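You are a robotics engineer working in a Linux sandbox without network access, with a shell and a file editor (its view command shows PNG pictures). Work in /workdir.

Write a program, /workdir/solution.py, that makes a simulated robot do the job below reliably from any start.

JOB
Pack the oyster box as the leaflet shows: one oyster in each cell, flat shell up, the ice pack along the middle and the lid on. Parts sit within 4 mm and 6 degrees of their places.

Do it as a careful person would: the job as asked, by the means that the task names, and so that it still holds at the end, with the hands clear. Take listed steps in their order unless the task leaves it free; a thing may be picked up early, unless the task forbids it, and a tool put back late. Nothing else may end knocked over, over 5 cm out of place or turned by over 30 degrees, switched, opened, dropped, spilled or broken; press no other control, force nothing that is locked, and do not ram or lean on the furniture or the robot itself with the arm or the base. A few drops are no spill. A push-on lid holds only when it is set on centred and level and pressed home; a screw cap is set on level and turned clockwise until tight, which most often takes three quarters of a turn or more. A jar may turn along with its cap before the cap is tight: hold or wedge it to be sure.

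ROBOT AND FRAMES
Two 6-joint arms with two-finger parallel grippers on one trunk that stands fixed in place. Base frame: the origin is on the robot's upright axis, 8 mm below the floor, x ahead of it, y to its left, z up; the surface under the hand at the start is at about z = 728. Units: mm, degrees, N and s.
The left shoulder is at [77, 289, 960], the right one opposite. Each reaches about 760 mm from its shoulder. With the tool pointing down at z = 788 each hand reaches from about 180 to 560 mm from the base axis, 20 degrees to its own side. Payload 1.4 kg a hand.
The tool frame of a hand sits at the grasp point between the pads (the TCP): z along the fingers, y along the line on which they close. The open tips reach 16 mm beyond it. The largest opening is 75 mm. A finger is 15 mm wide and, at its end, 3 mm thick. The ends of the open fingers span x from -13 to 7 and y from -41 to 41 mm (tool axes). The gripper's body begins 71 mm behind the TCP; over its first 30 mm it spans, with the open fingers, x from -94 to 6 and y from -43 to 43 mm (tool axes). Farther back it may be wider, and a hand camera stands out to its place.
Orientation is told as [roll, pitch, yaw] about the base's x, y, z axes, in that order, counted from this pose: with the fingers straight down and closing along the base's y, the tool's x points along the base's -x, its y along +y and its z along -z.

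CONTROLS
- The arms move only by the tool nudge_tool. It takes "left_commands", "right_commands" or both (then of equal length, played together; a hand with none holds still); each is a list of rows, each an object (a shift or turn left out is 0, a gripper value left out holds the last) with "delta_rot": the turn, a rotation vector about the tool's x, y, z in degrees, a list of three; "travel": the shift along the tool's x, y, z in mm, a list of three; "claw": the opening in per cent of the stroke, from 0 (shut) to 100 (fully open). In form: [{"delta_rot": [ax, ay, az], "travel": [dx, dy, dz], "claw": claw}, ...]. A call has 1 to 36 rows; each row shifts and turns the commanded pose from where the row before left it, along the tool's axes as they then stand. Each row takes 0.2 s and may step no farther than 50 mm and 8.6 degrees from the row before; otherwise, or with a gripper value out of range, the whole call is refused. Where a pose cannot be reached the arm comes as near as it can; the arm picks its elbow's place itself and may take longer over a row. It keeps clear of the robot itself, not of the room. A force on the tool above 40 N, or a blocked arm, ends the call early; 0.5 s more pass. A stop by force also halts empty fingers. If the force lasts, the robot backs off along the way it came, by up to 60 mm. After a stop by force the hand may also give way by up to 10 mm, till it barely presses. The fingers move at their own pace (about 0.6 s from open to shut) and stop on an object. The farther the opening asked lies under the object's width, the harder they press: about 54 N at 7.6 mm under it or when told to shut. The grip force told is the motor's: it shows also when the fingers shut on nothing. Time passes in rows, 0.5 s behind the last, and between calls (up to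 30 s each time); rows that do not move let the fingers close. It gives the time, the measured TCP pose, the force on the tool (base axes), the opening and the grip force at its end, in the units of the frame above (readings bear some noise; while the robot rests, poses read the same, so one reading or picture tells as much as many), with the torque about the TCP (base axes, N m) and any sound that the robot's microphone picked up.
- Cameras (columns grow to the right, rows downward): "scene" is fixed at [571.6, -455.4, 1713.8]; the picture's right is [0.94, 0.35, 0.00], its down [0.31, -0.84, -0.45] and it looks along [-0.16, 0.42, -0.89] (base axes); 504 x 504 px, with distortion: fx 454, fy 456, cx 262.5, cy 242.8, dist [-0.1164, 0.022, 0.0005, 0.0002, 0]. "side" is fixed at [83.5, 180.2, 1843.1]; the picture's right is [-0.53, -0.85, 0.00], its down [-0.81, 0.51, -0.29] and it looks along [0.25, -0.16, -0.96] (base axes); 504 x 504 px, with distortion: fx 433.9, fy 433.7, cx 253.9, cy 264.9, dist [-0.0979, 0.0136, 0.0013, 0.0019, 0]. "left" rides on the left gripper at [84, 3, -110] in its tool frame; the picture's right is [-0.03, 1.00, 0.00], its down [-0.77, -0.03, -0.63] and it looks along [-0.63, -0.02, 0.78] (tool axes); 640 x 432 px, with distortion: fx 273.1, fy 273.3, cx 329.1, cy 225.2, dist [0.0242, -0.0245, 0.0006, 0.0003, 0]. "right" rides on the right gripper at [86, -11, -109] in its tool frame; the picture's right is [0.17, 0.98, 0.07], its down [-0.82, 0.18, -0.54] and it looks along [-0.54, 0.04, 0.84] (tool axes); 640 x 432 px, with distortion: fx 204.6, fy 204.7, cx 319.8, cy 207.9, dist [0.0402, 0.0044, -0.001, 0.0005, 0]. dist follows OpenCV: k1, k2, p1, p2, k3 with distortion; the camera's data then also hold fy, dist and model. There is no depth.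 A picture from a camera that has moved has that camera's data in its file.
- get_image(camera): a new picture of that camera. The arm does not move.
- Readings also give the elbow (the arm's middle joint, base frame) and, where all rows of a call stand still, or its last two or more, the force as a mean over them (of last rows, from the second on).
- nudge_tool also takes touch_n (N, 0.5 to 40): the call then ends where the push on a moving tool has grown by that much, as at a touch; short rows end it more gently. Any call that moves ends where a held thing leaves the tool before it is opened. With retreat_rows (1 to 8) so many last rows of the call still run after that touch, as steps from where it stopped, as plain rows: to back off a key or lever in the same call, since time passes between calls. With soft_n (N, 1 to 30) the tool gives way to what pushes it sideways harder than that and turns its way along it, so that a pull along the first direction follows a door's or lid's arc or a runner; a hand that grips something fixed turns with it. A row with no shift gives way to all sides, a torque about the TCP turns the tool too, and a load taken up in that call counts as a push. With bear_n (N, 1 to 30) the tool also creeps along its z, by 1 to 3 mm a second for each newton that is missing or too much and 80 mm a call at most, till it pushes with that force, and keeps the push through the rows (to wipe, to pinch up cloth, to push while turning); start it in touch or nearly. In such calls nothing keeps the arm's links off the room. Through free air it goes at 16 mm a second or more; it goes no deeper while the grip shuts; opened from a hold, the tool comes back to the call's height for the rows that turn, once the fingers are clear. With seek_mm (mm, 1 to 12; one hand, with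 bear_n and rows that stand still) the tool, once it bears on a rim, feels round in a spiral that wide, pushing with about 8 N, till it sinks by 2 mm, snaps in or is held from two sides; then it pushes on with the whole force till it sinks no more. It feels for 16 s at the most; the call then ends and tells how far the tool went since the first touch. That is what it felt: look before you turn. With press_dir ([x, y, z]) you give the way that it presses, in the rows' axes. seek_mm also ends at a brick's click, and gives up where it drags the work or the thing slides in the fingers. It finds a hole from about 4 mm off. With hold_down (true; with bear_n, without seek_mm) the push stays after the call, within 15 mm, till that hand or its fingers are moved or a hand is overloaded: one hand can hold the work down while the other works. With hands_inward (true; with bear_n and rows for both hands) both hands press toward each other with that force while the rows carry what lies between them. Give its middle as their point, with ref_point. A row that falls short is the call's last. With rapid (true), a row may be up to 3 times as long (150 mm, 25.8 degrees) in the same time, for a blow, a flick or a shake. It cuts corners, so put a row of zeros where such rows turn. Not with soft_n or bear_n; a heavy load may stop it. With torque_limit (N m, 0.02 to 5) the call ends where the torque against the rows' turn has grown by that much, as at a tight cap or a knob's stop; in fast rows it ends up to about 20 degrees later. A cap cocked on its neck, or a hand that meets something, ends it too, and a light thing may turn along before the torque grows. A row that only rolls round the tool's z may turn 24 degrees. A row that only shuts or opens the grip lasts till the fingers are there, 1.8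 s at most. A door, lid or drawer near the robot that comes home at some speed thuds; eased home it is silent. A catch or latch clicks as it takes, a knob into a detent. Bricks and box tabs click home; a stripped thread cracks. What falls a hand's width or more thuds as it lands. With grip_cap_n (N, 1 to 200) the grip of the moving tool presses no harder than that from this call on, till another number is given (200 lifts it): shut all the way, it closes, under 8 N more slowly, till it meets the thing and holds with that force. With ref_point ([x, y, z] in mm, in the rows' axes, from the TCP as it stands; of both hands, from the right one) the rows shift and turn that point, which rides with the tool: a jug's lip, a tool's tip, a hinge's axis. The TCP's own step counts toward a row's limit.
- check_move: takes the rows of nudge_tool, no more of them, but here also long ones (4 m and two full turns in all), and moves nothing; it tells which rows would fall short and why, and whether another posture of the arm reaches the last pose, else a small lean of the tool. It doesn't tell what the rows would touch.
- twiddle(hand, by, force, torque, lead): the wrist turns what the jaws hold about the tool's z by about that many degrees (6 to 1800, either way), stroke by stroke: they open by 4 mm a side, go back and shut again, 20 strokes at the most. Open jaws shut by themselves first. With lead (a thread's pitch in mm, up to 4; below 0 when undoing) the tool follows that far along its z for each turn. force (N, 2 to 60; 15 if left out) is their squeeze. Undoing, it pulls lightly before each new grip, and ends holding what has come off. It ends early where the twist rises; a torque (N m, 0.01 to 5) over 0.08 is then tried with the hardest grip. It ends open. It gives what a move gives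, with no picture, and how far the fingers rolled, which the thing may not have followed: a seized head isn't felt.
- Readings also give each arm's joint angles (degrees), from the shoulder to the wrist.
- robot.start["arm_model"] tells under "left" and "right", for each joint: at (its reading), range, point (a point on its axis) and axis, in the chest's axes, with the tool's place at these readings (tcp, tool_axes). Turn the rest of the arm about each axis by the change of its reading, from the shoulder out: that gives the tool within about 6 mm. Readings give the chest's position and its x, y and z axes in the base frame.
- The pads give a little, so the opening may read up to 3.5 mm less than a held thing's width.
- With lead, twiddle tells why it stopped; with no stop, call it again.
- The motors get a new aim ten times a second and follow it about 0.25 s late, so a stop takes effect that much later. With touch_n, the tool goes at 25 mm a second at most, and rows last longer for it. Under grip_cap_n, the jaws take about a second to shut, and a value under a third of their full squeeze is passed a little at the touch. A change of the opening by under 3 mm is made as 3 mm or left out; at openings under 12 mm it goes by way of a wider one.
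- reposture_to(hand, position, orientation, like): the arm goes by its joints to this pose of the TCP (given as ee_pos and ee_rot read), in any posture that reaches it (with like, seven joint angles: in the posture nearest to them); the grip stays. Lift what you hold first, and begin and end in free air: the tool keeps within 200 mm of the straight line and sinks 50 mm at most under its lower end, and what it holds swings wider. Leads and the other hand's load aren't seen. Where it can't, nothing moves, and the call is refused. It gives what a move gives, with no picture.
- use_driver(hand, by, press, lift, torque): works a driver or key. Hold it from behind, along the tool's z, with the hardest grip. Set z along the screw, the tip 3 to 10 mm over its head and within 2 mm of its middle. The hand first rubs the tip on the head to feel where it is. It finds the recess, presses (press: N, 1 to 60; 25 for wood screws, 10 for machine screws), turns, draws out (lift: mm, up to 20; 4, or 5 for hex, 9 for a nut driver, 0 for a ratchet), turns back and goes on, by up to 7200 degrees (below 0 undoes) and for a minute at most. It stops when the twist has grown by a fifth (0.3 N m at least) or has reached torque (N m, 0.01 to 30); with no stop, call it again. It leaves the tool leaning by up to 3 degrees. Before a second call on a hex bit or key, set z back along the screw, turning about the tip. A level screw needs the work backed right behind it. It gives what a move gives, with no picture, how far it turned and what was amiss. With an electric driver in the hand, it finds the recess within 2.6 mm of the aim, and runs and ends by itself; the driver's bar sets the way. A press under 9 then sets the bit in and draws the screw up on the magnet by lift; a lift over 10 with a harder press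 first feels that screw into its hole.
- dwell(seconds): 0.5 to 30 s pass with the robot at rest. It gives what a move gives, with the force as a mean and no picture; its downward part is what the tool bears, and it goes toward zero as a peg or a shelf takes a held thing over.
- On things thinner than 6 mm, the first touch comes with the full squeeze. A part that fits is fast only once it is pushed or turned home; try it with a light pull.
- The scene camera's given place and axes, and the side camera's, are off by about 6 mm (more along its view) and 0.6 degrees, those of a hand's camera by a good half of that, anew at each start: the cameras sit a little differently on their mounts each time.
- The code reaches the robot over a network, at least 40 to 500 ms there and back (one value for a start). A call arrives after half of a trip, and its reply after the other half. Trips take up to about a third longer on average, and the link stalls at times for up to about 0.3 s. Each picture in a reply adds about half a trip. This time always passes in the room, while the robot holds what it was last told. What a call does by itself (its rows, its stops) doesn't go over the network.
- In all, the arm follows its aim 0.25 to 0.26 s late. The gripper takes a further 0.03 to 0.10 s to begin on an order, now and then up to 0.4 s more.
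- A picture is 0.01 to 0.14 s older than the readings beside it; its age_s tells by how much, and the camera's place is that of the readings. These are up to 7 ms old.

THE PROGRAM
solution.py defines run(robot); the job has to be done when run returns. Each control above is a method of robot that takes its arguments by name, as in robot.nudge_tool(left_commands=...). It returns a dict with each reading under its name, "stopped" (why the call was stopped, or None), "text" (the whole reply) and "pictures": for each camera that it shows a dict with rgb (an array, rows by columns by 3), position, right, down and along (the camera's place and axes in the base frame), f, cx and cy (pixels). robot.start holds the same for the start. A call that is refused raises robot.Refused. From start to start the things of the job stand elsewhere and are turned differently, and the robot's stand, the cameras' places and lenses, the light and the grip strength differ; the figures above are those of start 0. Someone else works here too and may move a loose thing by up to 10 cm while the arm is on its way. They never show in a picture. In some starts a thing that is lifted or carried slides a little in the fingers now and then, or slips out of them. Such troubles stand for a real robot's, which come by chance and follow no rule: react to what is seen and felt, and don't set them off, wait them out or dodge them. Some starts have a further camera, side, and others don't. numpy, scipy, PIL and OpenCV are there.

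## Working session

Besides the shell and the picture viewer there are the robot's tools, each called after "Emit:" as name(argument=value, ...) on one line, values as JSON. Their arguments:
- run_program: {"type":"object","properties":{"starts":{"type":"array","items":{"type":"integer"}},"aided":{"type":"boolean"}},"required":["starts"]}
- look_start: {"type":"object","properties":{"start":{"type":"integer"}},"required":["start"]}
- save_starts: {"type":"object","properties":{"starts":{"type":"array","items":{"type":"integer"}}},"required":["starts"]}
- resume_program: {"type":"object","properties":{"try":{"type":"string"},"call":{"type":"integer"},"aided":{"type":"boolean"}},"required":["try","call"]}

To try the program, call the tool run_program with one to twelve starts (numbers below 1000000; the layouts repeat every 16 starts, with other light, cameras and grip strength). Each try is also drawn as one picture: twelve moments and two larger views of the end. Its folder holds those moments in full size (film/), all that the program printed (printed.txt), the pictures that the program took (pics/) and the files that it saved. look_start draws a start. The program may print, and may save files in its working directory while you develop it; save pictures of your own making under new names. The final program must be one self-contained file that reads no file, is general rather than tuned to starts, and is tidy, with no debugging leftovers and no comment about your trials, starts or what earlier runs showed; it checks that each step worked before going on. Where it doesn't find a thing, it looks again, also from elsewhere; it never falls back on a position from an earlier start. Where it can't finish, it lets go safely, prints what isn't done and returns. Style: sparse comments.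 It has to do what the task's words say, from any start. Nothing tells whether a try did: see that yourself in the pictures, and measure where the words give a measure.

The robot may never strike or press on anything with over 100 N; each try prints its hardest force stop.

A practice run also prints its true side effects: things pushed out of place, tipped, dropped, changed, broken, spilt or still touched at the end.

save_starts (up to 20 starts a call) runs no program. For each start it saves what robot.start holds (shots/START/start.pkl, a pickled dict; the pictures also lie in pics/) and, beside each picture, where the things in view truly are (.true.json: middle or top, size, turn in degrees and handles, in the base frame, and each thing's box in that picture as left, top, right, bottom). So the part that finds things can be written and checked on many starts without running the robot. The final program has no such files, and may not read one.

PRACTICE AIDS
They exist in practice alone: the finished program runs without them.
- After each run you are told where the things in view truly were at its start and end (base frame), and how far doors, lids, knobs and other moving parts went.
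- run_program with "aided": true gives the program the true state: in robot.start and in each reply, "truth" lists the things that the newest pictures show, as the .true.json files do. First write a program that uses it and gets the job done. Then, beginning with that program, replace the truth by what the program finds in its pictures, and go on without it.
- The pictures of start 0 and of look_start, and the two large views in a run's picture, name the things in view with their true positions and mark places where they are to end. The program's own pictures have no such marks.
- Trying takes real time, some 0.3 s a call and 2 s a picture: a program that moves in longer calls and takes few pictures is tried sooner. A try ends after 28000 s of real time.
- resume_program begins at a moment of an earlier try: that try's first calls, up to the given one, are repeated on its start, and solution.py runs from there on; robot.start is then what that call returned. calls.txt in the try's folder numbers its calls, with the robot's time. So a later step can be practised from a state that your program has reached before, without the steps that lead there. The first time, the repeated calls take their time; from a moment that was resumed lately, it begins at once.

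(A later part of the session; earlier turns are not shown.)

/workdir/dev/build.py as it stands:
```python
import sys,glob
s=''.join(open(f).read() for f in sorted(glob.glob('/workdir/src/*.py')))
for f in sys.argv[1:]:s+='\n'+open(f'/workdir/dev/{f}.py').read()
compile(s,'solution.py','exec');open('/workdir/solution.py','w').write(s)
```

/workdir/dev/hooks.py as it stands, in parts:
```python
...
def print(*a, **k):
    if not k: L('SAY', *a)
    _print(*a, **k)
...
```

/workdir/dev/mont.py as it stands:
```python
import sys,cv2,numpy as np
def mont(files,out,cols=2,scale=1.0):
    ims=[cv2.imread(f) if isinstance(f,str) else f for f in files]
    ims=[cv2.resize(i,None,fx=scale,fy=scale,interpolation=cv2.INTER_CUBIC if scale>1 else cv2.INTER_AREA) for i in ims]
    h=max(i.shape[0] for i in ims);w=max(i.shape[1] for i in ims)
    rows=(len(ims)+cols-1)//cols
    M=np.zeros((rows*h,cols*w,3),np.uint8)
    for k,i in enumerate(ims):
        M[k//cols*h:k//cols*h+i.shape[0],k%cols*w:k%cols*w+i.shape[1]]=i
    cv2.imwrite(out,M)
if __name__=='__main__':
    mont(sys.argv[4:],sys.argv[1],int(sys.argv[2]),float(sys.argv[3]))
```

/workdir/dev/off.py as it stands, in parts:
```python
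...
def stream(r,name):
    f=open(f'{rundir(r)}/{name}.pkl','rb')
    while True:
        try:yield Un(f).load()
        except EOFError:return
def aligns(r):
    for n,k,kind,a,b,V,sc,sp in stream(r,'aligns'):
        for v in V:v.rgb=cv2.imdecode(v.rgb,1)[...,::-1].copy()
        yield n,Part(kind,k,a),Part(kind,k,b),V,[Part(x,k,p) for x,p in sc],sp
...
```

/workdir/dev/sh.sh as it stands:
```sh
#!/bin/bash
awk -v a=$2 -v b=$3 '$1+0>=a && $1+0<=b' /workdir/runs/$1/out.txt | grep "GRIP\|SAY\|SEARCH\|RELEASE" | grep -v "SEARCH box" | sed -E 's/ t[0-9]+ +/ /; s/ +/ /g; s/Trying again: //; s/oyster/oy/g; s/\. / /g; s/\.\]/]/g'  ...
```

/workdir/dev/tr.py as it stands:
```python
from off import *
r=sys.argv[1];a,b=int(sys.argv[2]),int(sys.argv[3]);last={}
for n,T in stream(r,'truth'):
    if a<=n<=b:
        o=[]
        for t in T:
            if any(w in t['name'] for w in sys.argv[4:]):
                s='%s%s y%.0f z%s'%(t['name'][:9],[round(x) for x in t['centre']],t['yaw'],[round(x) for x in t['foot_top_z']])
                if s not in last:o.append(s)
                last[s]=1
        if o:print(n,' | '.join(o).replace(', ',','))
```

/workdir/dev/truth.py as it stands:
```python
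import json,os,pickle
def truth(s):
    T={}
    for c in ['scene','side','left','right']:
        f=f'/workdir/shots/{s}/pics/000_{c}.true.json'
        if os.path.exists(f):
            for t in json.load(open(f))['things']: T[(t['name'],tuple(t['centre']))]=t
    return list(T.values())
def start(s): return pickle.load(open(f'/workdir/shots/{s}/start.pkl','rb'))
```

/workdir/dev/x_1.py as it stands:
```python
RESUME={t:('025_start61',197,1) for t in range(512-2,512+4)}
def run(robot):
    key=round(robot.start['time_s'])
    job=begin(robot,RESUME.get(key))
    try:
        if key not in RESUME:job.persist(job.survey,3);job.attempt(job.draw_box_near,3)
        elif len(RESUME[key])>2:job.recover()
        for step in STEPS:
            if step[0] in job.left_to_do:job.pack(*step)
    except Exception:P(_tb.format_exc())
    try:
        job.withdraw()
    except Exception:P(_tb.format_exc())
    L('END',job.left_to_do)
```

```bash
cd /workdir; head -c 29000 src/09_job.py
```

```text
# ---------------------------------------------------------------- the job

# Poses of the left hand (place, roll, pitch, yaw) for the first look around; the right hand's are their counterparts.
SURVEY = [(300, 150, 980, 0, 0, 0), (420, 130, 930, 0, -20, -10), (380, 160, 900, 0, 0, -100),
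          (400, 420, 880, -15, 0, -90), (350, 520, 900, -15, -15, -25), (330, 520, 900, 0, -10, 20),
          (300, 500, 930, 0, 0, 120), (400, 350, 900, 15, 0, 100), (450, 380, 900, 0, -25, 0),
          (320, 350, 900, 0, 8, 0), (430, 250, 870, 20, -5, -30), (350, 120, 900, 10, 0, 65)]
DOUBT_IN_HAND = {"long divider": (1.5, 0.6, 1.2, 0.6, 1.5, 0.5), "short divider": (1.5, 0.6, 1.2, 0.6, 1.5, 0.5),
                 "oyster": (2.5, 1.5, 1, 0.8, 0.8, 3), "ice pack": (2, 1, 1, 2, 1, 1), "lid": (2, 1, 1, 0.6, 1, 0.6)}
DOUBT_SLID = (5, 0.7, 4, 0.7, 7, 0.7)
DOUBT_OF_VIEW = (1, 1, 1, 0.25, 0.25, 0.25)
# The leaflet's steps: what goes in, where, how high, and the sets of turns to choose from.
STEPS = [("long divider", [(0, 0)], FLOOR, [(0, 180)]),
         ("short divider", [(-41, 0), (41, 0)], FLOOR, [(90, -90)]),
         ("oyster", CELLS, FLOOR, [(90,), (-90,)]),
         ("ice pack", [(0, 0)], DIVIDER_TOP, [(0, 180)]),
         ("lid", [(0, 0)], RIM - LID_PLUG, [(0, 180)])]


def drawn_back(hand):
    """The pose from which the open fingers come straight down round a thing."""
    return shift(*22 * unit(UP - hand[2, 1] * hand[:3, 1])) @ hand


class Errand:
    """A held part on its way to a place, which is given in the frame of the anchor."""

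    def __init__(self, leg, anchor):
        self.part, self.arm, self.anchor, self.watcher = leg.part, leg.arm, anchor, None
        self.to_box, self.origin, self.place = anchor is not TRUNK, leg.part.pose, inverse(anchor.pose) @ leg.goal
        self.holding, self.lean, self.tries = leg.holding, np.eye(4), 0

    def turn_back(self):
        self.anchor, self.to_box, self.place, self.lean, self.watcher = TRUNK, False, self.origin, np.eye(4), None

    @property
    def goal(self):
        return self.anchor.pose @ self.place

    @property
    def height(self):
        return (self.arm.pose - self.hand(0))[2, 3]

    def hand(self, height, x=0.0, y=0.0, yaw=0.0, pitch=0.0):
        """The hand's pose that holds the part so far off its place."""
        pose = self.goal @ from_twist((x, y, 0, 0, pitch, yaw)) @ self.lean
        return self.arm.above(pose @ inverse(self.arm.held), height)

    def wiggle(self, top, bottom, sway, count=30):
        """Lowers the part, swaying it in x, y and yaw, so that it finds its way in."""
        steps = np.arange(count + 1)
        sways = sway * np.sin(steps[:, None] * (1.05, 1.05, 0.63) + (1.57, 0, 0))
        sways *= ramp(np.minimum(steps, count - steps), 0, 3)[:, None]
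        poses = [self.hand(height, *offset) for height, offset in zip(np.linspace(top, bottom, count + 1), sways)]
        self.arm.follow(self.arm.solve(np.array(poses)), touching=True)

    def expect_below(self, height):
        if self.height > height:
            raise Trouble(f"the {self.part.kind} caught on something")


class Job:
    def __init__(self, robot):
        self.arms, self.table = [Arm(robot, side) for side in SHOULDER], Table()
        self.planner = Planner(self.arms, self.table)
        self.part, self.errand, self.homes = None, None, {}
        self.left_to_do = [kind for kind, *_ in STEPS]

    # Looking

    def picture(self, arm):
        view = arm.picture()
        view.mask([arm.solids()[3], TRUNK] + self.planner.other(arm).solids()[:5])
        return view

    def tour(self, arm):
        views = []
        for x, y, z, roll, pitch, yaw in SURVEY:
            if arm.side == "right":
                y, roll, yaw = 20 - 0.8 * y, -roll, -yaw
            q = backward(arm.side, shift(x, y, z) @ turn_z(yaw) @ turn_y(pitch) @ turn_x(roll) @ DOWN)
            arm.travel([np.clip(q, JOINT_LOW + 0.1, JOINT_HIGH - 0.1)], gap=STROKE)
            views.append(arm.picture())
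        arm.travel([arm.home])
        trim_camera(arm, views)
        return views

    def survey(self):
        """Calibrates the arms and finds all things."""
        table = self.table
        table.parts = []
        for arm in self.arms:
            arm.resync()
        self.arms[1].travel([self.arms[1].home])
        views = self.tour(self.arms[0]) + self.tour(self.arms[1])
        calibration = Calibration(self.arms, views)
        for width in (20, 12, 8, 4, 2, 1, 0.7, 0.5, 0.5):
            calibration.step(width)
        table.find_lid(views)
        for kind in ("box", "ice pack", None):
            for width in (3, 2, 1.5, 1):
                calibration.step(width, table, table.parts)
            if kind:
                table.find(kind, views)
        table.find_leaflet(views)
        dividers = table.find_dividers(views)
        table.find_oysters(views)
        oysters = table.every("oyster")
        views += self.look(self.arms[:1], dividers, 3, views)
        views += self.look(self.arms[:1], table.parts[:2], 1, views, stretched=True)
        views += self.look(self.arms[1:], oysters, 1, views, stretched=True)
        for part in oysters + 2 * table.every("ice pack"):
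            views += self.look(self.arms[1:], [part], 1, views)
        calibration = Calibration(self.arms, views)
        for width in (12, 8, 5, 4, 3, 2, 1.5, 1, 0.7, 0.6, 0.6):
            calibration.step(width, table, table.parts[:3] * (width < 4))
        table.add_dividers(views)
        table.study_oysters(views)
        table.find_pan(views, np.array([part.middle for part in oysters]))
        table.surely_top = np.vstack([part.corners for part in table.parts])
        self.homes = {part: part.pose for part in table.every("block") + table.every("box")}

    def look(self, arms, parts, count, known=(), stretched=False):
        views = []
        for _ in range(count):
            arm, q = self.planner.viewpoint(arms, parts, [*known, *views], stretched=stretched)
            self.move(arm, q, STROKE)
            views.append(self.picture(arm))
        return views

    def riders(self, part):
        return [rider for rider in self.table.riders(part) if all(rider is not arm.load for arm in self.arms)]

    def confirm(self, part, views, doubt=None):
        """Corrects the pose of a standing part from these views. A divider's block goes along with it."""
        riders, block = self.riders(part), self.table.the("block")
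        doubt = doubt or level(4, 3, 120 / part.shape.radius, 0.3)
        twin, fit = fit_twice(part, part.pose, views, self.table.without(part, *riders), doubt, riders)
        if not convincing(part, fit):
            raise Trouble(f"the {part.kind} is not where it was")
        if "divider" in part.kind and part in self.riders(block):
            riders = [other for other in (block, *self.riders(block)) if other is not part]
        part.move(twin.pose, riders)

    def sight_box(self, views):
        """Finds the box as it stands to the first view's camera, and fits the other views to it."""
        box = self.table.the("box")
        riders = self.riders(box)
        box.move(levelled(box.pose, self.table.height), riders)
        self.confirm(box, views, level(4, 4, 0.8, 1.8, 0.2))
        first = views[0].pose
        if len(views) > 1:
            for view in views:
                register(view, [box, *riders], self.table.parts, DOUBT_OF_VIEW)
            change = first @ inverse(views[0].pose)
            box.move(change @ box.pose, riders)
            for view in views:
                view.pose = change @ view.pose

    def inspect(self, errand, strict=True):
        """Finds the box and the held part, as they stand to the hand."""
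        part, arm = errand.part, errand.arm
        self.check_hold(arm)
        views = [self.picture(each) for each in (arm, errand.watcher) if each]
        part.pose = arm.pose @ arm.held
        if errand.to_box:
            self.sight_box(views)
        scene = self.table.without(part)
        twin, fit = fit_twin(part, part.pose, views, scene, DOUBT_IN_HAND[part.kind], 40)
        slid, slid_fit = fit_twin(part, (twin if convincing(part, fit) else part).pose, views, scene, DOUBT_SLID, 150)
        if slid_fit.share > fit.share + (0.045 if "divider" in part.kind else 0.07):
            twin, fit = slid, slid_fit
        if convincing(part, fit):
            part.pose, arm.held = twin.pose, inverse(arm.pose) @ twin.pose
        elif strict and fit.length > 25:
            raise Trouble(f"the {part.kind} is not in the fingers as it was")

    def locate(self, part):
        """Looks at a part, and for it if it is no longer there; tells whether it was found."""
        arms, views, riders = [arm for arm in self.arms if not arm.load], [], self.riders(part)
        for least in (1, 1, 0) if part.pattern else (0.85, 0.8, 0):
            views += self.look(arms, [part], 2, views)
            twin, fit = self.table.search(part, riders, views)
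            if fit.share > least and convincing(twin, fit):
                part.move(twin.pose, riders)
                return True
        return False

    # Moving

    def move(self, arm, q, gap=None):
        other = self.planner.other(arm)
        if joint_room(q) < 0:
            raise Trouble(f"the {arm.side} arm does not reach there")
        if not other.load:
            self.park(other)
        arm.travel(self.planner.route(arm, q, gap), 30 if arm.load else 40, gap)

    def park(self, arm):
        if np.abs(arm.q - arm.home).max() > 5:
            other = self.planner.other(arm)
            try:
                way = self.planner.route(arm, arm.home)
            except Trouble:
                other.travel(self.planner.route(other, other.home))
                way = self.planner.route(arm, arm.home)
            arm.travel(way)

    def lose(self, arm):
        """Takes it that what the hand held lies beneath it now."""
        part, arm.load = arm.load, None
        part.pose = self.table.lacking(part, *self.riders(part)).set_down(part, arm.pose @ arm.held)

    def check_hold(self, arm):
        kind = arm.load.kind
        width = GRIPS[kind].width * self.table.scale
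        if not max(1, 0.8 * width - 4) < arm.gap < 1.1 * width + 0.4:
            self.lose(arm)
            raise Trouble(f"the {kind} is not in the fingers")

    def grip(self, leg):
        part, arm = leg.part, leg.arm
        self.part = part
        hand = part.pose @ leg.taking
        self.move(arm, arm.solve(arm.above(hand, self.planner.headroom(part, hand))), STROKE)
        views = [self.picture(arm)]
        self.confirm(part, views)
        part.failed_grasps += (leg.taking,)
        hand = part.pose @ leg.taking
        arm.steer(arm.above(drawn_back(hand), 0), gap=self.planner.opening(arm, part, hand))
        arm.expect_down_at(drawn_back(hand), 11)
        self.confirm(part, views + [self.picture(arm)])
        hand = part.pose @ leg.taking
        arm.settle(arm.above(drawn_back(hand), 0), 2.8, 2)
        arm.settle(hand, 1.5, 7)
        arm.expect_down_at(hand, 5)
        x, _, z = (inverse(arm.pose) @ hand)[:3, 3]
        arm.set_gap(0)
        arm.load, arm.held = part, shift(x, 0, z) @ inverse(leg.holding)
        self.check_hold(arm)
        part.failed_grasps = ()

    def release(self, arm):
        part, arm.load = arm.load, None
        gap = self.planner.opening(arm, part, arm.pose)
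        for _ in range(3):
            if arm.loosen(gap):
                break
            arm.steer(arm.above(arm.pose, 3), touching=True)
        else:
            arm.set_gap(gap)
        hand = arm.pose
        arm.steer(arm.above(drawn_back(hand), 0), 5, touching=True)
        arm.steer(arm.above(hand, self.planner.headroom(part, hand)), 12)
        arm.set_gap(STROKE)

    def slide(self, leg):
        part, arm, riders = leg.part, leg.arm, self.riders(leg.part)
        self.grip(leg)
        try:
            arm.steer(leg.goal @ inverse(arm.held), 5, touching=True)
        finally:
            part.move(levelled(arm.pose @ arm.held, self.table.height), riders)
            self.release(arm)
        self.confirm(part, [self.picture(arm)])
        part.move(levelled(part.pose, self.table.height), riders)

    def pick(self, leg):
        self.grip(leg)
        leg.arm.steer(self.planner.lift(leg.arm), touching=True)
        self.check_hold(leg.arm)

    def slot_in(self, errand):
        """Dips one end of a divider into the box and leans it on the wall, so that the other end clears the rim."""
        part, arm, scale = errand.part, errand.arm, self.table.scale
        rim, dip = (RIM - FLOOR) * scale, 8 / part.shape.high[0] / DEG
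        dipped = raised(errand.goal @ [turn_y(dip), turn_y(-dip)] @ inverse(arm.held), rim)
        end = (1, -1)[joint_room(arm.solve(dipped)).argmax()]
        arm.settle(errand.hand(rim + 12, -5 * end, pitch=dip * end), 2, 4)
        arm.steer(errand.hand(rim, -5 * end, pitch=dip * end), 4)
        for pose in errand.hand(rim, 7 * end, pitch=dip * end), errand.hand(rim - 15, 6 * end):
            arm.steer(pose, 3, touching=True)
        errand.expect_below(rim - 7)
        if not self.hangs_level(errand):
            raise Trouble(f"one end of the {part.kind} caught on the rim")
        for sway in (0, 2, 0.8), (0, 3, 1.3), (0, 3.5, 1.8):
            arm.settle(errand.hand(43 * scale), 1.7, 2, touching=True)
            errand.wiggle(41 * scale, 24 * scale, sway)
            if self.hangs_level(errand) and errand.height < 31 * scale:
                break
        else:
            raise Trouble(f"the {part.kind} does not find its slots")
        errand.wiggle(24 * scale, -2, (0, 1, 0.4), 14)
        errand.expect_below(18 * scale)
        for _ in range(3):
            arm.press(-8 * UP)
            self.inspect(errand, strict=False)
            if errand.height < 3 and abs(part.pose[2, 0]) < 2 * DEG:
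                return
            self.shift_grip(errand)
        raise Trouble(f"the {part.kind} does not go down to the bottom")

    def shift_grip(self, errand):
        """Lets a divider that stands in its slots settle, and takes it anew."""
        arm = errand.arm
        arm.set_gap(16)
        arm.steer(arm.above(arm.pose, 4), touching=True)
        for height in 9, 0:
            arm.steer(arm.above(errand.goal @ errand.holding, height), 4, touching=True)
        arm.set_gap(0)
        arm.held = inverse(errand.holding)

    def hangs_level(self, errand):
        self.inspect(errand)
        return abs(errand.part.pose[2, 0]) < 2.5 * DEG

    def ease_in(self, errand, depth, sway):
        """Lowers a part into a shallow seat."""
        arm, depth = errand.arm, depth * self.table.scale
        arm.steer(errand.hand(depth + 5), 4)
        self.inspect(errand)
        arm.settle(errand.hand(depth + 4), 1, 6)
        errand.wiggle(depth + 2, -4, sway)

    def lay_down(self, errand):
        arm = errand.arm
        arm.steer(errand.hand(self.planner.rise(errand.goal) - 9))
        arm.steer(errand.hand(14), 6)
        errand.expect_below(22)
        self.inspect(errand)
        offset = np.zeros(3)
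        for tolerance in 1.2, 1.4, 1.6, 2, 2.4:
            arm.settle(errand.hand(10, *offset), 1.5, 3)
            arm.steer(errand.hand(-1.5, *offset), 3, touching=True)
            if errand.height > 2:
                arm.steer(errand.hand(-5, *offset), 3, touching=True)
            errand.expect_below(6)
            self.inspect(errand, strict=False)
            miss = to_twist(inverse(errand.goal) @ errand.part.pose)[[0, 1, 5]]
            if not errand.to_box or np.linalg.norm(miss * (1, 1, 0.5)) < tolerance:
                break
            offset = np.clip(offset - 0.5 * miss, -3, 3)

    def hold_suits(self, errand):
        """Whether the part, as it now sits in the fingers, can be brought into its place."""
        arm = errand.arm
        if errand.part.kind == "oyster":
            errand.lean, space = self.planner.lean(arm, errand.goal)
            return space > -3.5
        height = 50 if "divider" in errand.part.kind else 10
        return difference(errand.hand(height) @ arm.held, errand.goal)[1] < 2.5

    def put(self, errand):
        part, arm, box = errand.part, errand.arm, self.table.the("box")
        may_turn_back = errand.to_box and not self.planner.in_box(errand.origin)
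        errand.tries += 1
        if may_turn_back and errand.tries > 3:
            return self.put_back(errand)
        self.move(arm, arm.solve(errand.hand(self.planner.rise(errand.goal))))
        if overturned(errand.origin):
            return self.put_overturned(errand)
        if errand.to_box and part.kind != "oyster":
            part.pose = arm.pose @ arm.held
            errand.watcher, q = self.planner.viewpoint([self.planner.other(arm)], [part, box], [self.picture(arm)],
                                                       arm.solids(arm.solve(errand.hand(0))))
            self.move(errand.watcher, q, STROKE)
        self.inspect(errand)
        if errand.to_box and not self.hold_suits(errand) and may_turn_back:
            return self.put_back(errand)
        if "divider" in part.kind:
            return self.put_divider(errand)
        if errand.to_box and part.kind == "lid":
            self.ease_in(errand, LID_PLUG, (2, 2, 0.5))
            arm.press(-28 * UP)
            errand.expect_below(4)
        else:
            self.lay_down(errand)
        part.pose = errand.goal @ levelled(inverse(errand.goal) @ arm.pose @ arm.held, 0)
        self.release(arm)
        views = [self.picture(each) for each in (arm, errand.watcher) if each]
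        if errand.to_box:
            self.sight_box(views)
        self.confirm(part, views, level(3, 3, 120 / part.shape.radius, 0.5, 0.5))

    def put_divider(self, errand):
        if errand.to_box:
            self.slot_in(errand)
        else:
            self.ease_in(errand, BLOCK_TOP - BLOCK_PLATE, (0, 2, 0.8))
            errand.expect_below(4)
        errand.part.pose = errand.goal
        self.release(errand.arm)

    def put_overturned(self, errand):
        errand.arm.steer(errand.hand(1), 4, touching=True)
        errand.part.pose = errand.goal
        self.release(errand.arm)
        errand.part.pose = self.table.lacking(errand.part).set_down(errand.part, errand.goal)
        if not self.locate(errand.part):
            raise Trouble("the oyster rolled away")

    def put_back(self, errand):
        errand.turn_back()
        self.put(errand)

    # Packing

    def misfit(self, part, slot):
        return misfit(part.pose, self.table.the("box").pose @ slot)

    def advance(self, parts, slots):
        """Does the next carry toward these slots, or the slides that it needs; tells whether it did any."""
        box = self.table.the("box")
        if all(arm.load is None for arm in self.arms):
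            pairs = [(part, slot) for part, slot in self.planner.assignment(parts, slots)[1] if self.misfit(part, slot) > 0.75]
            if not pairs:
                return False
            leg = next(filter(None, (self.planner.carry(part, box.pose @ slot) for part, slot in pairs)), None)
            self.part = leg.part if leg else pairs[0][0]
            if (leg is None or leg.strain > 6) and self.bring_nearer(self.part):
                return True
            if leg is None:
                raise Trouble(f"no hand can bring the {self.part.kind} to its place")
            self.errand = Errand(leg, box if self.planner.in_box(leg.goal) else TRUNK)
            self.pick(leg)
        self.put(self.errand)
        return True

    def bring_nearer(self, part):
        legs = self.planner.slides_into_reach(part)
        for leg in legs:
            self.slide(leg)
        return bool(legs)

    def draw_box_near(self):
        box = self.table.the("box")
        if difference(box.pose, self.homes[box])[0] < 8 and (leg := self.planner.box_slide()):
            self.slide(leg)

    def tidy_up(self):
        """Slides the block or the box back if it has come far from its place."""
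        for part, home in self.homes.items():
            if np.any(np.greater(difference(part.pose, home), (43, 25))):
                goals = between(part.pose, home, 12, 8)[-3:]
                leg = self.planner.slide(part, goals, np.arange(3, 0, -1))
                if leg is None:
                    raise Trouble(f"the {part.kind} cannot be slid back")
                self.slide(leg)
                return True
        return False

    def lift_hands(self):
        for arm in self.arms:
            if arm.load and arm.gap < 1:
                self.lose(arm)
            if not arm.load and arm.reading("gripper_force") > 5:
                arm.set_gap(arm.gap + 5)
            lowest = arm.pose @ arm.held if arm.load else raised(arm.pose, -30)
            floor = self.table.height + (RIM * self.table.scale + 14 if self.planner.in_box(lowest) else 35)
            if lowest[2, 3] < floor - 5:
                arm.steer(arm.above(arm.pose, floor - lowest[2, 3]), 5, touching=True)

    def recover(self):
        """Gets the hands clear and sees how things stand."""
        self.lift_hands()
        block, box = self.table.the("block"), self.table.the("box")
        parts = [block] if self.part in self.riders(block) else [box] if self.errand else []
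        if not any(arm.load for arm in self.arms):
            parts.append(self.part)
        for part in [part for part in parts if not self.locate(part)]:
            if not self.locate(part):
                raise Trouble(f"the {part.kind} was not found")
        for other in self.table.every("oyster"):
            if other is not self.part and other.clearance(self.part) < 3:
                self.locate(other)

    def persist(self, step, rounds):
        """Repeats a step until it has nothing more to do, taking stock whenever it went wrong."""
        trouble = None
        for _ in range(rounds):
            try:
                if trouble and self.part:
                    self.recover()
                trouble = None
                if not step():
                    return
            except Trouble as error:
                trouble = error
                print(f"Trying again: {trouble}.")
        raise trouble or Trouble(f"the {self.part.kind} does not come to lie in its place")

    def attempt(self, step, rounds):
        """Like persist, for a step without which the packing can go on."""
        try:
            self.persist(step, rounds)
        except Trouble as trouble:
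            print(f"Going on, though {trouble}.")
            self.lift_hands()

    def pack(self, kind, spots, height, turns):
        choices = [[[shift(*np.multiply((x, y, height), self.table.scale)) @ turn_z(yaw) for yaw in yaws]
                    for x, y in spots] for yaws in turns]
        parts = self.table.every(kind)
        slots = min(choices, key=lambda slots: self.planner.assignment(parts, slots)[0])
        self.persist(lambda: self.advance(parts, slots), 7 + 3 * len(parts))
        self.left_to_do.remove(kind)
        if kind in ("short divider", "ice pack"):
            self.attempt(self.tidy_up, 6)

    def let_go(self, arm):
        """Takes a held part back to where it came from or, failing that, lowers it until it rests on something."""
        try:
            self.put_back(self.errand)
        except Trouble:
            while arm.load:
                hand = raised(arm.pose, -12)
                arm.steer(arm.above(hand, 0), 3, touching=True)
                if (arm.pose - hand)[2, 3] > 6:
                    arm.load.pose = arm.pose @ arm.held
                    self.release(arm)

    def withdraw(self):
        self.lift_hands()
        for arm in sorted(self.arms, key=lambda arm: arm.load is None):
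            if arm.load:
                self.let_go(arm)
            self.park(arm)


def run(robot):
    job = Job(robot)
    try:
        job.persist(job.survey, 3)
        job.attempt(job.draw_box_near, 3)
        for step in STEPS:
            job.pack(*step)
    except (Trouble, robot.Refused) as trouble:
        print(f"Giving up: {trouble}. Not packed: {', '.join(job.left_to_do)}.")
    else:
        print("The box is packed and closed.")
    try:
        job.withdraw()
    except (Trouble, robot.Refused) as trouble:
        print(f"The hands may not be clear: {trouble}.")
```

```bash
cd /workdir; tail -c +29001 src/09_job.py
```

```text
(no output)
```

```bash
cd /workdir/dev; export OMP_NUM_THREADS=1 OPENBLAS_NUM_THREADS=1; ./sh.sh 027_start61 385 440 | cut -c1-220; python3 tr.py 027_start61 388 425 cupped | cut -c1-260 | head -50; ls ../runs/027_start61/pics | tail -60 | head -40; cat al.py | head -40
```

```text
386 SEARCH oy [399 23 757] 0.82 203;390 SEARCH oy [398 23 758] 0.86 323;390 GRIP right oy [398 23 758] x-8 p45 r-0 to [374 -30 765];402 RELEASE [-4.9 -2.4 4.1 0.3 -1.1 -0.3];410 SEARCH oy [423 -43 754] 0.60 104;414 SEARC
388 cupped oy[373,310,738] y9 z[726,751] | cupped oy[294,297,738] y10 z[726,751] | cupped oy[232,187,738] y9 z[726,751] | cupped oy[399,21,743] y-29 z[731,756] | cupped oy[387,212,738] y11 z[726,751] | cupped oy[350,-201,743] y99 z[731,756]
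408 cupped oy[408,-50,750] y-154 z[718,782]
917_right.json
917_right.png
919_right.json
919_right.png
921_right.json
921_right.png
923_right.json
923_right.png
926_right.json
926_right.png
930_left.json
930_left.png
933_right.json
933_right.png
936_left.json
936_left.png
939_right.json
939_right.png
941_right.json
941_right.png
944_right.json
944_right.png
946_right.json
946_right.png
949_right.json
949_right.png
953_left.json
953_left.png
957_right.json
957_right.png
962_left.json
962_left.png
964_left.json
964_left.png
969_right.json
969_right.png
971_right.json
971_right.png
973_right.json
973_right.png
from off import *
n0=int(sys.argv[1]);ims=[]
for arg in sys.argv[2:]:
  r,N=arg.split(':');N=list(map(int,N.split(',')))
  for n,a,b,V,sc,sp in aligns(r.replace('_','_start')):
    if n in N:
        for v in V:
            im=crop(v,b,sc+[b],n0,1.15);cv2.putText(im,str(n),(3,14),0,.5,(0,255,255),1);ims.append(im)
mont(ims,'/workdir/v/a.png',min(len(ims),max(1,1300//n0)))
```

```bash
cd /workdir/dev; cat off.py | head -70; ls ../runs/027_start61/pics | grep png | awk -F_ '$1>=395 && $1<=430' | tr '\n' ' '
```

```text
"""offline helpers: exec all of src, load surveys"""
import glob,pickle,sys,os,time,types
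for _f in sorted(glob.glob('/workdir/src/*.py')):exec(compile(open(_f).read(),_f,'exec'))
np.set_printoptions(precision=2,suppress=True,linewidth=200)
from truth import start,truth
from mont import mont
def wrap(a,p=360):return (a+p/2)%p-p/2
def survey(s):
    D,st=pickle.load(open(glob.glob(f'/workdir/runs/00[78]_start{s}/survey.pkl')[0],'rb'))
    r=types.SimpleNamespace(start=st);arms=[Arm(r,h) for h in SHOULDER];V=[]
    for d in D:
        v=View.__new__(View);v.__dict__.update(d);v.arm=arms[d['arm']=='right'];V.append(v)
    return arms,V
def draw(v,pts,sc=1,col=(0,255,0),im=None):
    if im is None:
        im=v.rgb[...,::-1].astype(np.uint8).copy();m=~v.free.repeat(4,0).repeat(4,1)[:im.shape[0],:im.shape[1]];im[m]=im[m]*.7+(0,0,40)
        im=cv2.resize(im,None,fx=sc,fy=sc,interpolation=cv2.INTER_CUBIC if sc>1 else cv2.INTER_AREA)
    if len(pts):
      px=v.project(pts)
      for p in px[np.abs(px).max(1)<2000]:cv2.circle(im,tuple(int(x) for x in((p+.5)*sc*16-8)),8,col,-1,cv2.LINE_AA,4)
    return im
def show(v,parts,sc=1):return draw(v,np.vstack([Edges(v,p,parts).points for p in parts]),sc)
def rect(v,T,xr,yr,res):
    X,Y=np.meshgrid(np.arange(xr[0],xr[1],res),np.arange(yr[1],yr[0],-res))
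    px=v.project(apply(T,np.stack([X,Y,0*X],-1)));im=sample(v.rgb,px)[...,::-1].copy();im[~v.contains(px)]=0
    return im
def crop(v,part,scene,n=240,pad=1.25,dots=True):
    px=v.project(apply(part.pose,part.shape.corners));c=(px.max(0)+px.min(0))/2;sc=n/min(np.ptp(px,axis=0).max()*pad,700)
    M=np.array([[sc,0,n/2-sc*c[0]],[0,sc,n/2-sc*c[1]]]);im=cv2.warpAffine(draw(v,[]),M,(n,n),flags=cv2.INTER_CUBIC)
    if dots:
      for p in Edges(v,part,scene).pixels:cv2.circle(im,tuple(int(x) for x in(M@[*p,1])*16),10,(0,255,0),-1,cv2.LINE_AA,4)
    return im
KIND={'oyster box':'box','cupped oyster':'oyster','box lid':'lid','divider block':'block'}
def true_parts(s):
    out={}
    for s2 in(s%16,s%16+16):
        for t in truth(s2):
            k=KIND.get(t['name'],t['name'])
            if not any(np.linalg.norm(p[:2,3]-t['centre'][:2])<8 for p in out.get(k,[])):out.setdefault(k,[]).append(shift(*t['centre'][:2],t['foot_top_z'][0])@turn_z(t['yaw']+(-90 if k=='oyster' else 0)))
            if k=='box':out['k']=(t['size'][0]+t['size'][1])/474
    return out
Solid.berth=0;Part.pattern=None;Part.shadow_top=-1
class Un(pickle.Unpickler):
    def find_class(s,m,n):return globals()[n] if m=='sol_dev' else super().find_class(m,n)
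def rundir(r):return sorted(glob.glob(f'/workdir/runs/{r}' if '_' in str(r) else f'/workdir/runs/*_start{r}'))[-1]
def ck(r,n=None):
    n=n or min(int(f.split('_')[-1][:-4]) for f in glob.glob(rundir(r)+'/ck_*'));j=Un(open(f'{rundir(r)}/ck_{n}.pkl','rb')).load();j.table.resize(j.table.height,j.table.scale);return j
def stream(r,name):
    f=open(f'{rundir(r)}/{name}.pkl','rb')
    while True:
        try:yield Un(f).load()
        except EOFError:return
def aligns(r):
    for n,k,kind,a,b,V,sc,sp in stream(r,'aligns'):
        for v in V:v.rgb=cv2.imdecode(v.rgb,1)[...,::-1].copy()
        yield n,Part(kind,k,a),Part(kind,k,b),V,[Part(x,k,p) for x,p in sc],sp
def _ss(s,d):s.__dict__.update(d);s.__dict__.setdefault('failed_grasps',())
Part.__setstate__=_ss
396_right.png 399_right.png 401_right.png 405_left.png 407_left.png 425_left.png 429_right.png 
```

```bash
cd /workdir/dev; export OMP_NUM_THREADS=1 OPENBLAS_NUM_THREADS=1; cat hooks.py | head -80; python3 - <<'E'
from off import *
print(sorted(set(n for n,*_ in aligns('027_start61') if 385<n<440)))
E
```

```text
# ---- dev hooks
import pickle as _pickle, time as _time
np.set_printoptions(precision=2, suppress=True, linewidth=200)
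_out = open('out.txt', 'w')
_truth = open('truth.pkl', 'wb')
def P(*a): print(*a, file=_out, flush=True)
class Spy:
    def __init__(s, robot):
        s.r = robot; s.start = robot.start; s.Refused = robot.Refused; s.n = 0; s.f = open('texts.txt', 'w'); s.truth = robot.start.get('truth'); s.t = 0
    def __getstate__(s): return {}
    def __getattr__(s, name):
        if name.startswith('__'): raise AttributeError(name)
        def call(**k):
            t = _time.time(); r = getattr(s.r, name)(**k); s.n += 1; s.t = r.get('time_s', s.t)
            if r.get('truth') and name == 'get_image': _pickle.dump((s.n, r['truth']), _truth); _truth.flush()
            print(s.n, name, {a: len(b) if 'commands' in a else b for a, b in k.items()}, 'real %.1f' % (_time.time() - t), r['text'].replace('\n', ' | '), file=s.f, flush=True)
            return r
        return call
import os as _os, glob as _glob, traceback as _tb
_G = {'spy': None, 'depth': 0, 'k': 0}
def _err(a, b):
    t = to_twist(shift(*-b[:3, 3]) @ a @ inverse(b) @ shift(*b[:3, 3])); return '[%.1f %.1f %.1f|%.1f %.1f %.1f]' % tuple(t)
def L(*a): P('%d t%.0f' % (_G['spy'].n, _G['spy'].t) + ' ' * _G['depth'], *a)
def _wrap(cls, name, before=None, after=None):
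    f = getattr(cls, name) if cls else globals()[name]
    def g(*a, **k):
        if before: before(*a, **k)
        _G['depth'] += 1
        try: r = f(*a, **k)
        finally: _G['depth'] -= 1
        if after: after(r, *a, **k)
        return r
    setattr(cls, name, g) if cls else globals().__setitem__(name, g)
_follow = open('follow.pkl', 'wb'); _aligns = open('aligns.pkl', 'wb')
def _b_follow(s, *a, **k): _G['from'] = s.angles
def _a_follow(r, s, path, *a, **k): _pickle.dump((_G['spy'].n, s.side, _G['from'], np.array(path), r, s.angles, s.friction.copy(), s.load and s.load.kind), _follow); _follow.flush()
_wrap(Arm, 'follow', _b_follow, _a_follow)
_wrap(Arm, 'steer', lambda s, p, *a, **k: _G.update(e=_err(s.pose, p)), lambda r, s, p, *a, **k: L('steer', _G['e'], '->', _err(s.pose, p)))
_wrap(Arm, 'press', lambda s, *a, **k: _G.update(p=s.pose), lambda r, s, f, *a, **k: L('press', f, 'moved', _err(s.pose, _G['p'])))
_wrap(Arm, 'set_gap', None, lambda r, s, g, *a, **k: L('gap %.1f -> %.1f F %.0f' % (g, s.gap, s.reading('gripper_force'))))
_wrap(Arm, 'read', None, lambda r, s, rep: [L('TEXT', l) for l in rep.get('text', '').split('\n') if any(w in l.lower() for w in ('sound', 'heard', 'short', 'stop', 'click', 'thud'))] if _G['spy'] else 0)
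def _desc(g): return 'x%.0f p%.0f r%.0f' % (apply(g, PAD)[0], np.arcsin(g[2, 0]) / DEG, np.arcsin(g[2, 1]) / DEG)
_wrap(Job, 'grip', lambda s, l: L('GRIP', l.arm.side, l.part.kind, l.part.pose[:3, 3].round(), _desc(l.taking), 'to', l.goal[:3, 3].round()))
_wrap(Planner, 'lean', None, lambda r, *a: L('lean', to_twist(r[0])[3:5].round(), '%.1f' % r[1]))
_wrap(Job, 'release', lambda s, a: s.errand and s.errand.part is a.load and L('RELEASE', to_twist(inverse(s.errand.goal) @ a.pose @ a.held).round(1)))
_wrap(Job, 'put', lambda s, e: L('PUT', e.part.kind))
_wrap(Errand, 'expect_below', lambda s, h: L('height %.1f' % s.height))
_wrap(Errand, 'wiggle', None, lambda r, s, t, b, *a: L('wiggled', _err(s.arm.pose, s.hand(b))))
_wrap(Job, 'misfit', None, lambda r, s, p, slot: r < 5 and L('MISFIT %.2f' % r, p.kind, min((to_twist(inverse(g) @ p.pose).round(1) for g in s.table.the('box').pose @ slot), key=lambda t: abs(t[5]))))
_wrap(Job, 'recover', lambda s: L('RECOVER', s.part.kind))
_wrap(Job, 'locate', None, lambda r, s, p: L('LOCATED', p.kind, p.pose[:3, 3].round()))
_wrap(Job, 'advance', lambda s, *a: save(s))
_wrap(Job, 'recover', lambda s: save(s))
_wrap(Table, 'find_pan', lambda s, v, p: _pickle.dump([_bare(x) for x in v], open('views.pkl', 'wb')))
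_print = print
def print(*a, **k):
    if not k: L('SAY', *a)
    _print(*a, **k)
def _bare(v):
    v = copy(v); v.arm = None; v.rgb = cv2.imencode('.jpg', v.rgb[..., ::-1], [1, 97])[1]; return v
def _lite(p): return (p.kind, p.pose.copy()) if isinstance(p, Part) and p.kind != 'pan' else None
def _b_align(part, *a, **k): _G['a'] = part.pose
def _a_align(r, part, views, scene, spread, *a, **k):
    if _G.get('quiet'): return
    _G['k'] += 1; L('align#%d' % _G['k'], part.kind, '%.2f %.0f' % r, to_twist(inverse(_G['a']) @ part.pose).round(1))
    _pickle.dump((_G['k'], _G['job'].table.scale, part.kind, _G['a'], part.pose, [_bare(v) for v in views], [_lite(p) for p in scene if p is not part and _lite(p)], spread), _aligns); _aligns.flush()
_wrap(None, 'recognise', _b_align, _a_align)
_wrap(Table, 'search', None, lambda r, s, p, *a: L('SEARCH', p.kind, r[0].pose[:3, 3].round(), '%.2f %.0f' % r[1]))
_wrap(None, 'best_fit', lambda *a, **k: _G.update(quiet=1), lambda r, *a, **k: _G.update(quiet=0))
Part.failed_grasps = (); Solid.berth = 0; Errand.tries = 0
def save(job):
    keep = [(a.robot, a.reply) for a in job.arms]
    for a in job.arms: a.robot, a.reply = None, {k: v for k, v in a.reply.items() if k != 'pictures'}
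    _pickle.dump(job, open('ck_%d.pkl' % _G['spy'].n, 'wb')); L('ck')
    for a, k in zip(job.arms, keep): a.robot, a.reply = k
class _Un(_pickle.Unpickler):
    def find_class(s, m, n): return globals()[n] if n in globals() and isinstance(globals()[n], type) and 'numpy' not in m else super().find_class(m, n)
def begin(robot, resume=None):
[386, 387, 388, 389, 390, 391, 392, 393, 394, 395, 396, 397, 398, 399, 400, 401, 402, 403, 404, 405, 406, 407, 408, 409, 410, 411, 412, 413, 414, 415, 416, 417, 418, 419, 420, 421, 422, 423, 424, 425, 426, 427, 428, 429, 430, 431, 432, 433, 434, 435, 436, 437, 438, 439]
```

```bash
cd /workdir/dev; ls ../runs/027_start61/pics | grep png | awk -F_ '$1>=585 && $1<=625' | tr '\n' ' '; python3 - <<'E'
import cv2,glob,numpy as np
fs=[f for f in sorted(glob.glob('/workdir/runs/027_start61/pics/*.png')) if 596<=int(f.split('/')[-1].split('_')[0])<=612][:4]
ims=[cv2.imread(f) for f in fs];print(fs)
cv2.imwrite('/workdir/v/a.png',np.vstack([np.hstack(ims[:2]),np.hstack(ims[2:4])]))
E
```

```text
587_left.png 590_right.png 592_right.png 595_right.png 597_right.png 599_right.png 603_left.png 605_left.png 608_left.png 613_right.png 615_right.png 617_right.png 619_right.png 621_right.png 623_right.png ['/workdir/runs/027_start61/pics/597_right.png', '/workdir/runs/027_start61/pics/599_right.png', '/workdir/runs/027_start61/pics/603_left.png', '/workdir/runs/027_start61/pics/605_left.png']
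```

View /workdir/v/a.png

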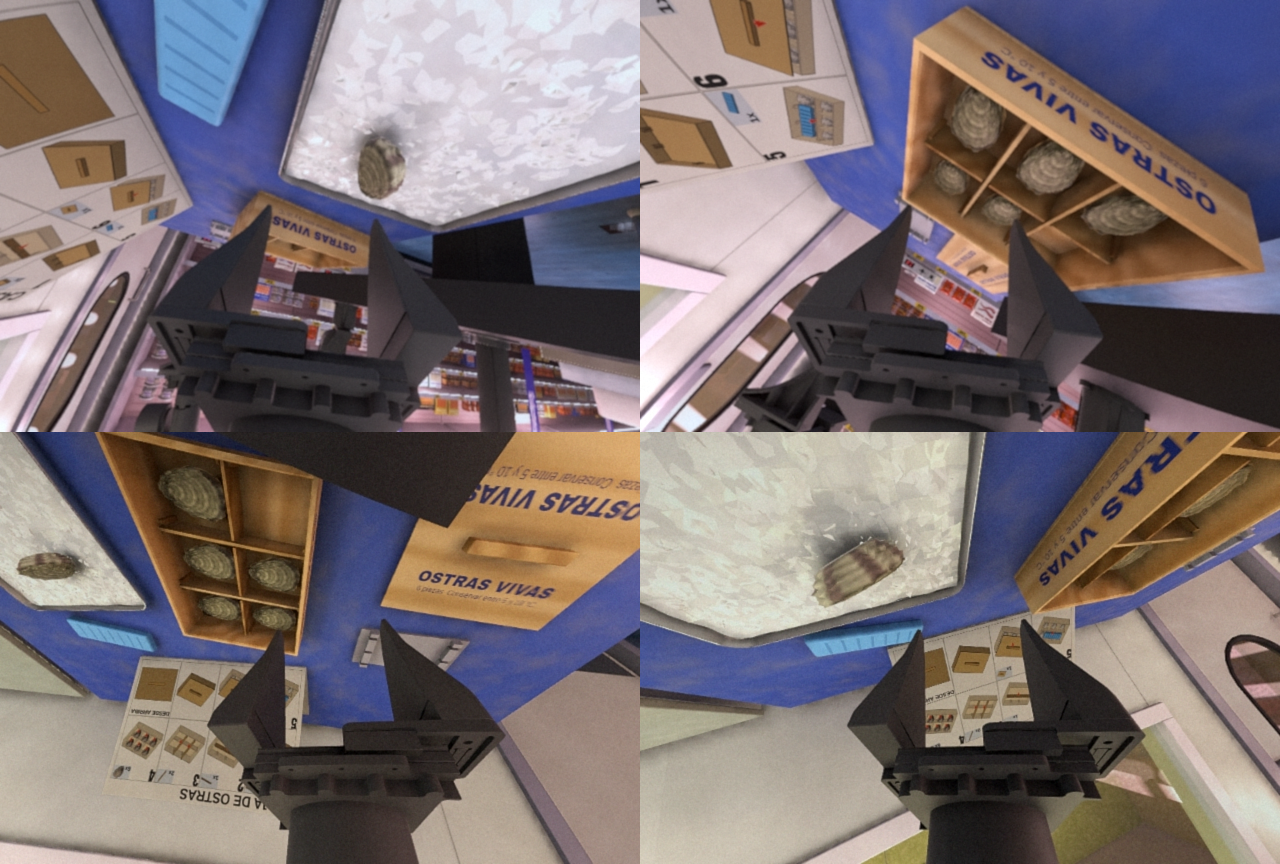

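```bash
cd /workdir/dev; export OMP_NUM_THREADS=1 OPENBLAS_NUM_THREADS=1; grep -E "SEARCH|SAY|LOCATED|ck$" ../runs/027_start61/out.txt | awk '$1>=400' | head -50 | cut -c1-110; cat t_flip.py; python3 - <<'E'
from off import *
for n,t in stream('027_start61','truth'):
    if n==408:
        for x in t:
            if 'cupped' in x['name'] and x['centre'][1]<0:print(x)
E
```

```text
410 t1317    SEARCH oyster [423. -43. 754.] 0.60 104
414 t1357    SEARCH oyster [417. -43. 731.] 0.54 250
418 t1394    SEARCH oyster [407. -49. 756.] 0.52 389
418 t1394   LOCATED oyster [374. -30. 731.]
418 t1394 SAY Trying again: the oyster rolled away.
418 t1394 ck
424 t1446    SEARCH box [302. 248. 721.] 0.96 1391
424 t1446   LOCATED box [302. 248. 721.]
430 t1472    SEARCH oyster [410. -53. 755.] 0.48 127
434 t1512    SEARCH oyster [411. -54. 755.] 0.47 222
438 t1550    SEARCH oyster [412. -45. 731.] 0.51 342
438 t1550   LOCATED oyster [374. -30. 731.]
442 t1589    SEARCH oyster [409. -45. 732.] 1.74 100
442 t1589   LOCATED oyster [409. -45. 732.]
442 t1589 ck
464 t1658 ck
489 t1714 ck
489 t1714 SAY Trying again: no hand can bring the oyster to its place.
489 t1714 ck
495 t1743    SEARCH box [302. 248. 721.] 0.95 1390
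495 t1743   LOCATED box [302. 248. 721.]
500 t1767    SEARCH oyster [412. -50. 757.] 0.65 94
505 t1816    SEARCH oyster [415. -42. 731.] 1.62 100
505 t1816   LOCATED oyster [415. -42. 731.]
505 t1816 ck
505 t1816 SAY Trying again: no hand can bring the oyster to its place.
505 t1816 ck
511 t1872    SEARCH box [302. 248. 721.] 0.96 1545
511 t1872   LOCATED box [302. 248. 721.]
516 t1894    SEARCH oyster [414. -45. 731.] 0.64 121
520 t1934    SEARCH oyster [414. -45. 731.] 0.65 228
524 t1971    SEARCH oyster [409. -53. 759.] 0.60 360
524 t1971   LOCATED oyster [415. -42. 731.]
529 t2016    SEARCH oyster [412. -56. 755.] 0.68 94
534 t2065    SEARCH oyster [413. -46. 731.] 0.55 222
538 t2101    SEARCH oyster [401. -44. 756.] 0.50 315
538 t2101   LOCATED oyster [415. -42. 731.]
538 t2101 SAY Trying again: the oyster was not found.
538 t2101 ck
544 t2151    SEARCH box [302. 248. 721.] 0.96 1689
544 t2151   LOCATED box [302. 248. 721.]
549 t2172    SEARCH oyster [415. -42. 731.] 0.78 104
555 t2222    SEARCH oyster [410. -54. 757.] 0.60 220
559 t2260    SEARCH oyster [410. -53. 758.] 0.54 349
559 t2260   LOCATED oyster [415. -42. 731.]
563 t2305    SEARCH oyster [402. -46. 755.] 0.47 126
568 t2351    SEARCH oyster [ 402. -198.  735.] 1.54 100
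568 t2351   LOCATED oyster [ 402. -198.  735.]
568 t2351 ck
568 t2351 SAY Trying again: no hand can bring the oyster to its place.
from off import *
r='025_start61';j=ck(r,197);tb=j.table;p=j.part
for a in j.arms:a.load=None;a.q=a.aim=a.home;a.reply['%s_finger_gap'%a.side]=75
A={n:(a,V) for n,a,b,V,sc,sp in aligns(r) if n in(48,50,53,55,57,59,62,69)}
for n in(69,48,57):
    p.pose=shift(370,110,tb.height)@turn_z(100);t=time.time()
    tw,fit=tb.search(p,[],A[n][1]);print(n,tw.middle,round(yaw_of(tw.pose)),tw.pose[2,2].round(2),'%.2f %.0f'%fit,'%.0f s'%(time.time()-t))
p.pose=tw.pose;ims=[]
for n in(48,50,59,69):
    t2,fit=fit_twice(p,p.pose,A[n][1],tb.without(p),level(4,3,3,.3),[]);print(n,t2.middle,fit);ims.append(crop(A[n][1][0],t2,tb.without(p),300,1.2))
mont(ims,'/workdir/v/a.png',4)
t=time.time();l=j.planner.carry(p,None);print(l.arm.side,to_twist(l.goal),l.goal[2,2],np.arccos(-(p.pose@l.taking)[2,2])/DEG,np.arccos(-(l.goal@l.holding)[2,2])/DEG,'%.0f s'%(time.time()-t))
{'name': 'cupped oyster', 'centre': [408.0, -50.0, 750.0], 'size': [49.0, 78.0, 25.0], 'yaw': -154.0, 'tilt': 55, 'foot_top_z': [718.0, 782.0]}
{'name': 'cupped oyster', 'centre': [350.0, -201.0, 743.0], 'size': [49.0, 78.0, 25.0], 'yaw': 99.0, 'tilt': 0, 'foot_top_z': [731.0, 756.0]}
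```

```bash
cd /workdir/dev; export OMP_NUM_THREADS=1 OPENBLAS_NUM_THREADS=1; cp -r ../src old/src_027; cat rs.sh; sed -n 80,120p hooks.py; cat ed.py; python3 - <<'E'
from off import *
import re
# which align numbers belong to which search
for l in open('/workdir/runs/027_start61/out.txt'):
    n=int(l.split()[0]) if l.split() and l.split()[0].isdigit() else 0
    if n in(410,414,418,430,434,442,500,505,549) and 'align#' in l:print(l.strip()[:90])
E
```

```text
#!/bin/bash
# rs.sh run call [1] : build for a resume
T=$(grep "^$2 " /workdir/runs/$1/calls.txt | awk '{print int($2)}'); cd /workdir/dev
python3 - <<P
from ed import F
F('x_1.py').span("RESUME={","\ndef run","RESUME={t:('$1',$2,$3) for t in range($T-2,$T+4)}")
P
head -1 x_1.py; ls ../runs/$1/ck_$2.pkl; python3 build.py hooks x_1 $4
def begin(robot, resume=None):
    import sys, types
    if __name__ not in sys.modules or getattr(sys.modules[__name__], 'Job', 0) is not Job:
        m = types.ModuleType('sol_dev'); m.__dict__.update(globals()); sys.modules['sol_dev'] = m
        for c in list(globals().values()):
            if isinstance(c, type) and c.__module__ == __name__: c.__module__ = 'sol_dev'
    robot = _G['spy'] = Spy(robot)
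    if resume:
        job = _Un(open(f'/workdir/runs/{resume[0]}/ck_{resume[1]}.pkl', 'rb')).load(); robot.n = resume[1]
        for a in job.arms: a.robot = robot; a.read(robot.start)
    else: job = Job(robot)
    _G['job'] = job
    return job
"""small editing helper"""
import glob
class F:
    def __init__(s,n):s.p=glob.glob(f'/workdir/src/{n:02d}_*.py')[0] if isinstance(n,int) else '/workdir/dev/'+n;s.s=open(s.p).read()
    def r(s,a,b,n=1):
        assert s.s.count(a)==n or(n==0 and a in s.s),(s.p,a,s.s.count(a));s.s=s.s.replace(a,b);return s.w()
    def span(s,a,b,t):
        i=s.s.index(a);j=s.s.index(b,i+1) if b else len(s.s);s.s=s.s[:i]+t+s.s[j:];return s.w()
    def w(s):open(s.p,'w').write(s.s);return s
410 t1317     align#111 oyster 0.61 106 [ 0.  -0.2 -0.   0.   0.   0.2]
410 t1317     align#112 oyster 0.61 106 [-0.  -0.1 -0.   0.   0.  -0. ]
410 t1317     align#113 oyster 0.60 104 [-2.   1.3  1.1  0.2  0.4  3.1]
410 t1317     align#114 oyster 0.59 102 [-0.6  0.7  1.3  0.3  0.7  0.6]
414 t1357     align#115 oyster 0.54 250 [-1.9  2.1 -0.  -0.  -0.  -6.8]
414 t1357     align#116 oyster 0.55 242 [ 2.1 -2.1  0.   0.   0.   6.8]
414 t1357     align#117 oyster 0.47 243 [-0.2  0.8 -0.9 -0.  -0.2 -2.1]
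414 t1357     align#118 oyster 0.47 243 [ 0.   0.2 -0.4 -0.1 -0.5 -0.3]
418 t1394     align#119 oyster 0.51 384 [-0.3 -3.8 -0.   0.   0.   6.2]
418 t1394     align#120 oyster 0.51 387 [-0.3  1.4 -0.  -0.   0.  -4.7]
418 t1394     align#121 oyster 0.52 389 [-0.6 -0.2 -1.   0.3  0.4  1.1]
418 t1394     align#122 oyster 0.53 381 [-6.4  0.6 -1.   0.5  1.2  6. ]
430 t1472     align#124 oyster 0.44 131 [ 0.   0.1 -0.   0.   0.  -0. ]
430 t1472     align#125 oyster 0.43 131 [ 0.  0. -0.  0.  0. -0.]
430 t1472     align#126 oyster 0.48 127 [-0.1  0.   0.1 -0.  -0.2 -0.2]
430 t1472     align#127 oyster 0.49 127 [ 0.   0.   0.  -0.  -0.2 -0.1]
434 t1512     align#128 oyster 0.43 221 [1.9 0.9 0.  0.  0.  3.3]
434 t1512     align#129 oyster 0.42 220 [-3.4  0.7 -0.   0.  -0.  -0.8]
434 t1512     align#130 oyster 0.47 222 [-0.4 -0.1  0.1  0.3  0.5  1.3]
434 t1512     align#131 oyster 0.47 222 [-0.3  0.3 -0.2  0.2  0.3 -0.8]
442 t1589     align#136 oyster 1.63 100 [ 0.   0.   0.   0.   0.  -0.1]
500 t1767     align#163 oyster 0.63 98 [ 0.3  0.3  0.   0.  -0.   0.3]
500 t1767     align#164 oyster 0.63 98 [ 0.  0.  0.  0. -0. -0.]
500 t1767     align#165 oyster 0.65 94 [ 0.2 -0.8 -0.7 -0.7  0.4 -0.5]
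500 t1767     align#166 oyster 0.63 94 [ 0.1 -1.  -1.  -0.7  0.6 -0.3]
505 t1816     align#167 oyster 1.62 100 [ 0.  -0.1  0.   0.  -0.  -0.5]
549 t2172     align#194 oyster 0.78 104 [ 1.3 -0.9 -0.   0.   0.  -2.7]
549 t2172     align#195 oyster 0.71 106 [  1.1   3.7   0.    0.   -0.  -12.2]
549 t2172     align#196 oyster 0.67 113 [ 0.2 -0.4 -0.8  0.2 -0.2 -0.3]
549 t2172     align#197 oyster 0.67 113 [ 0.1  0.  -0.1  0.2 -0.1 -0.1]
```

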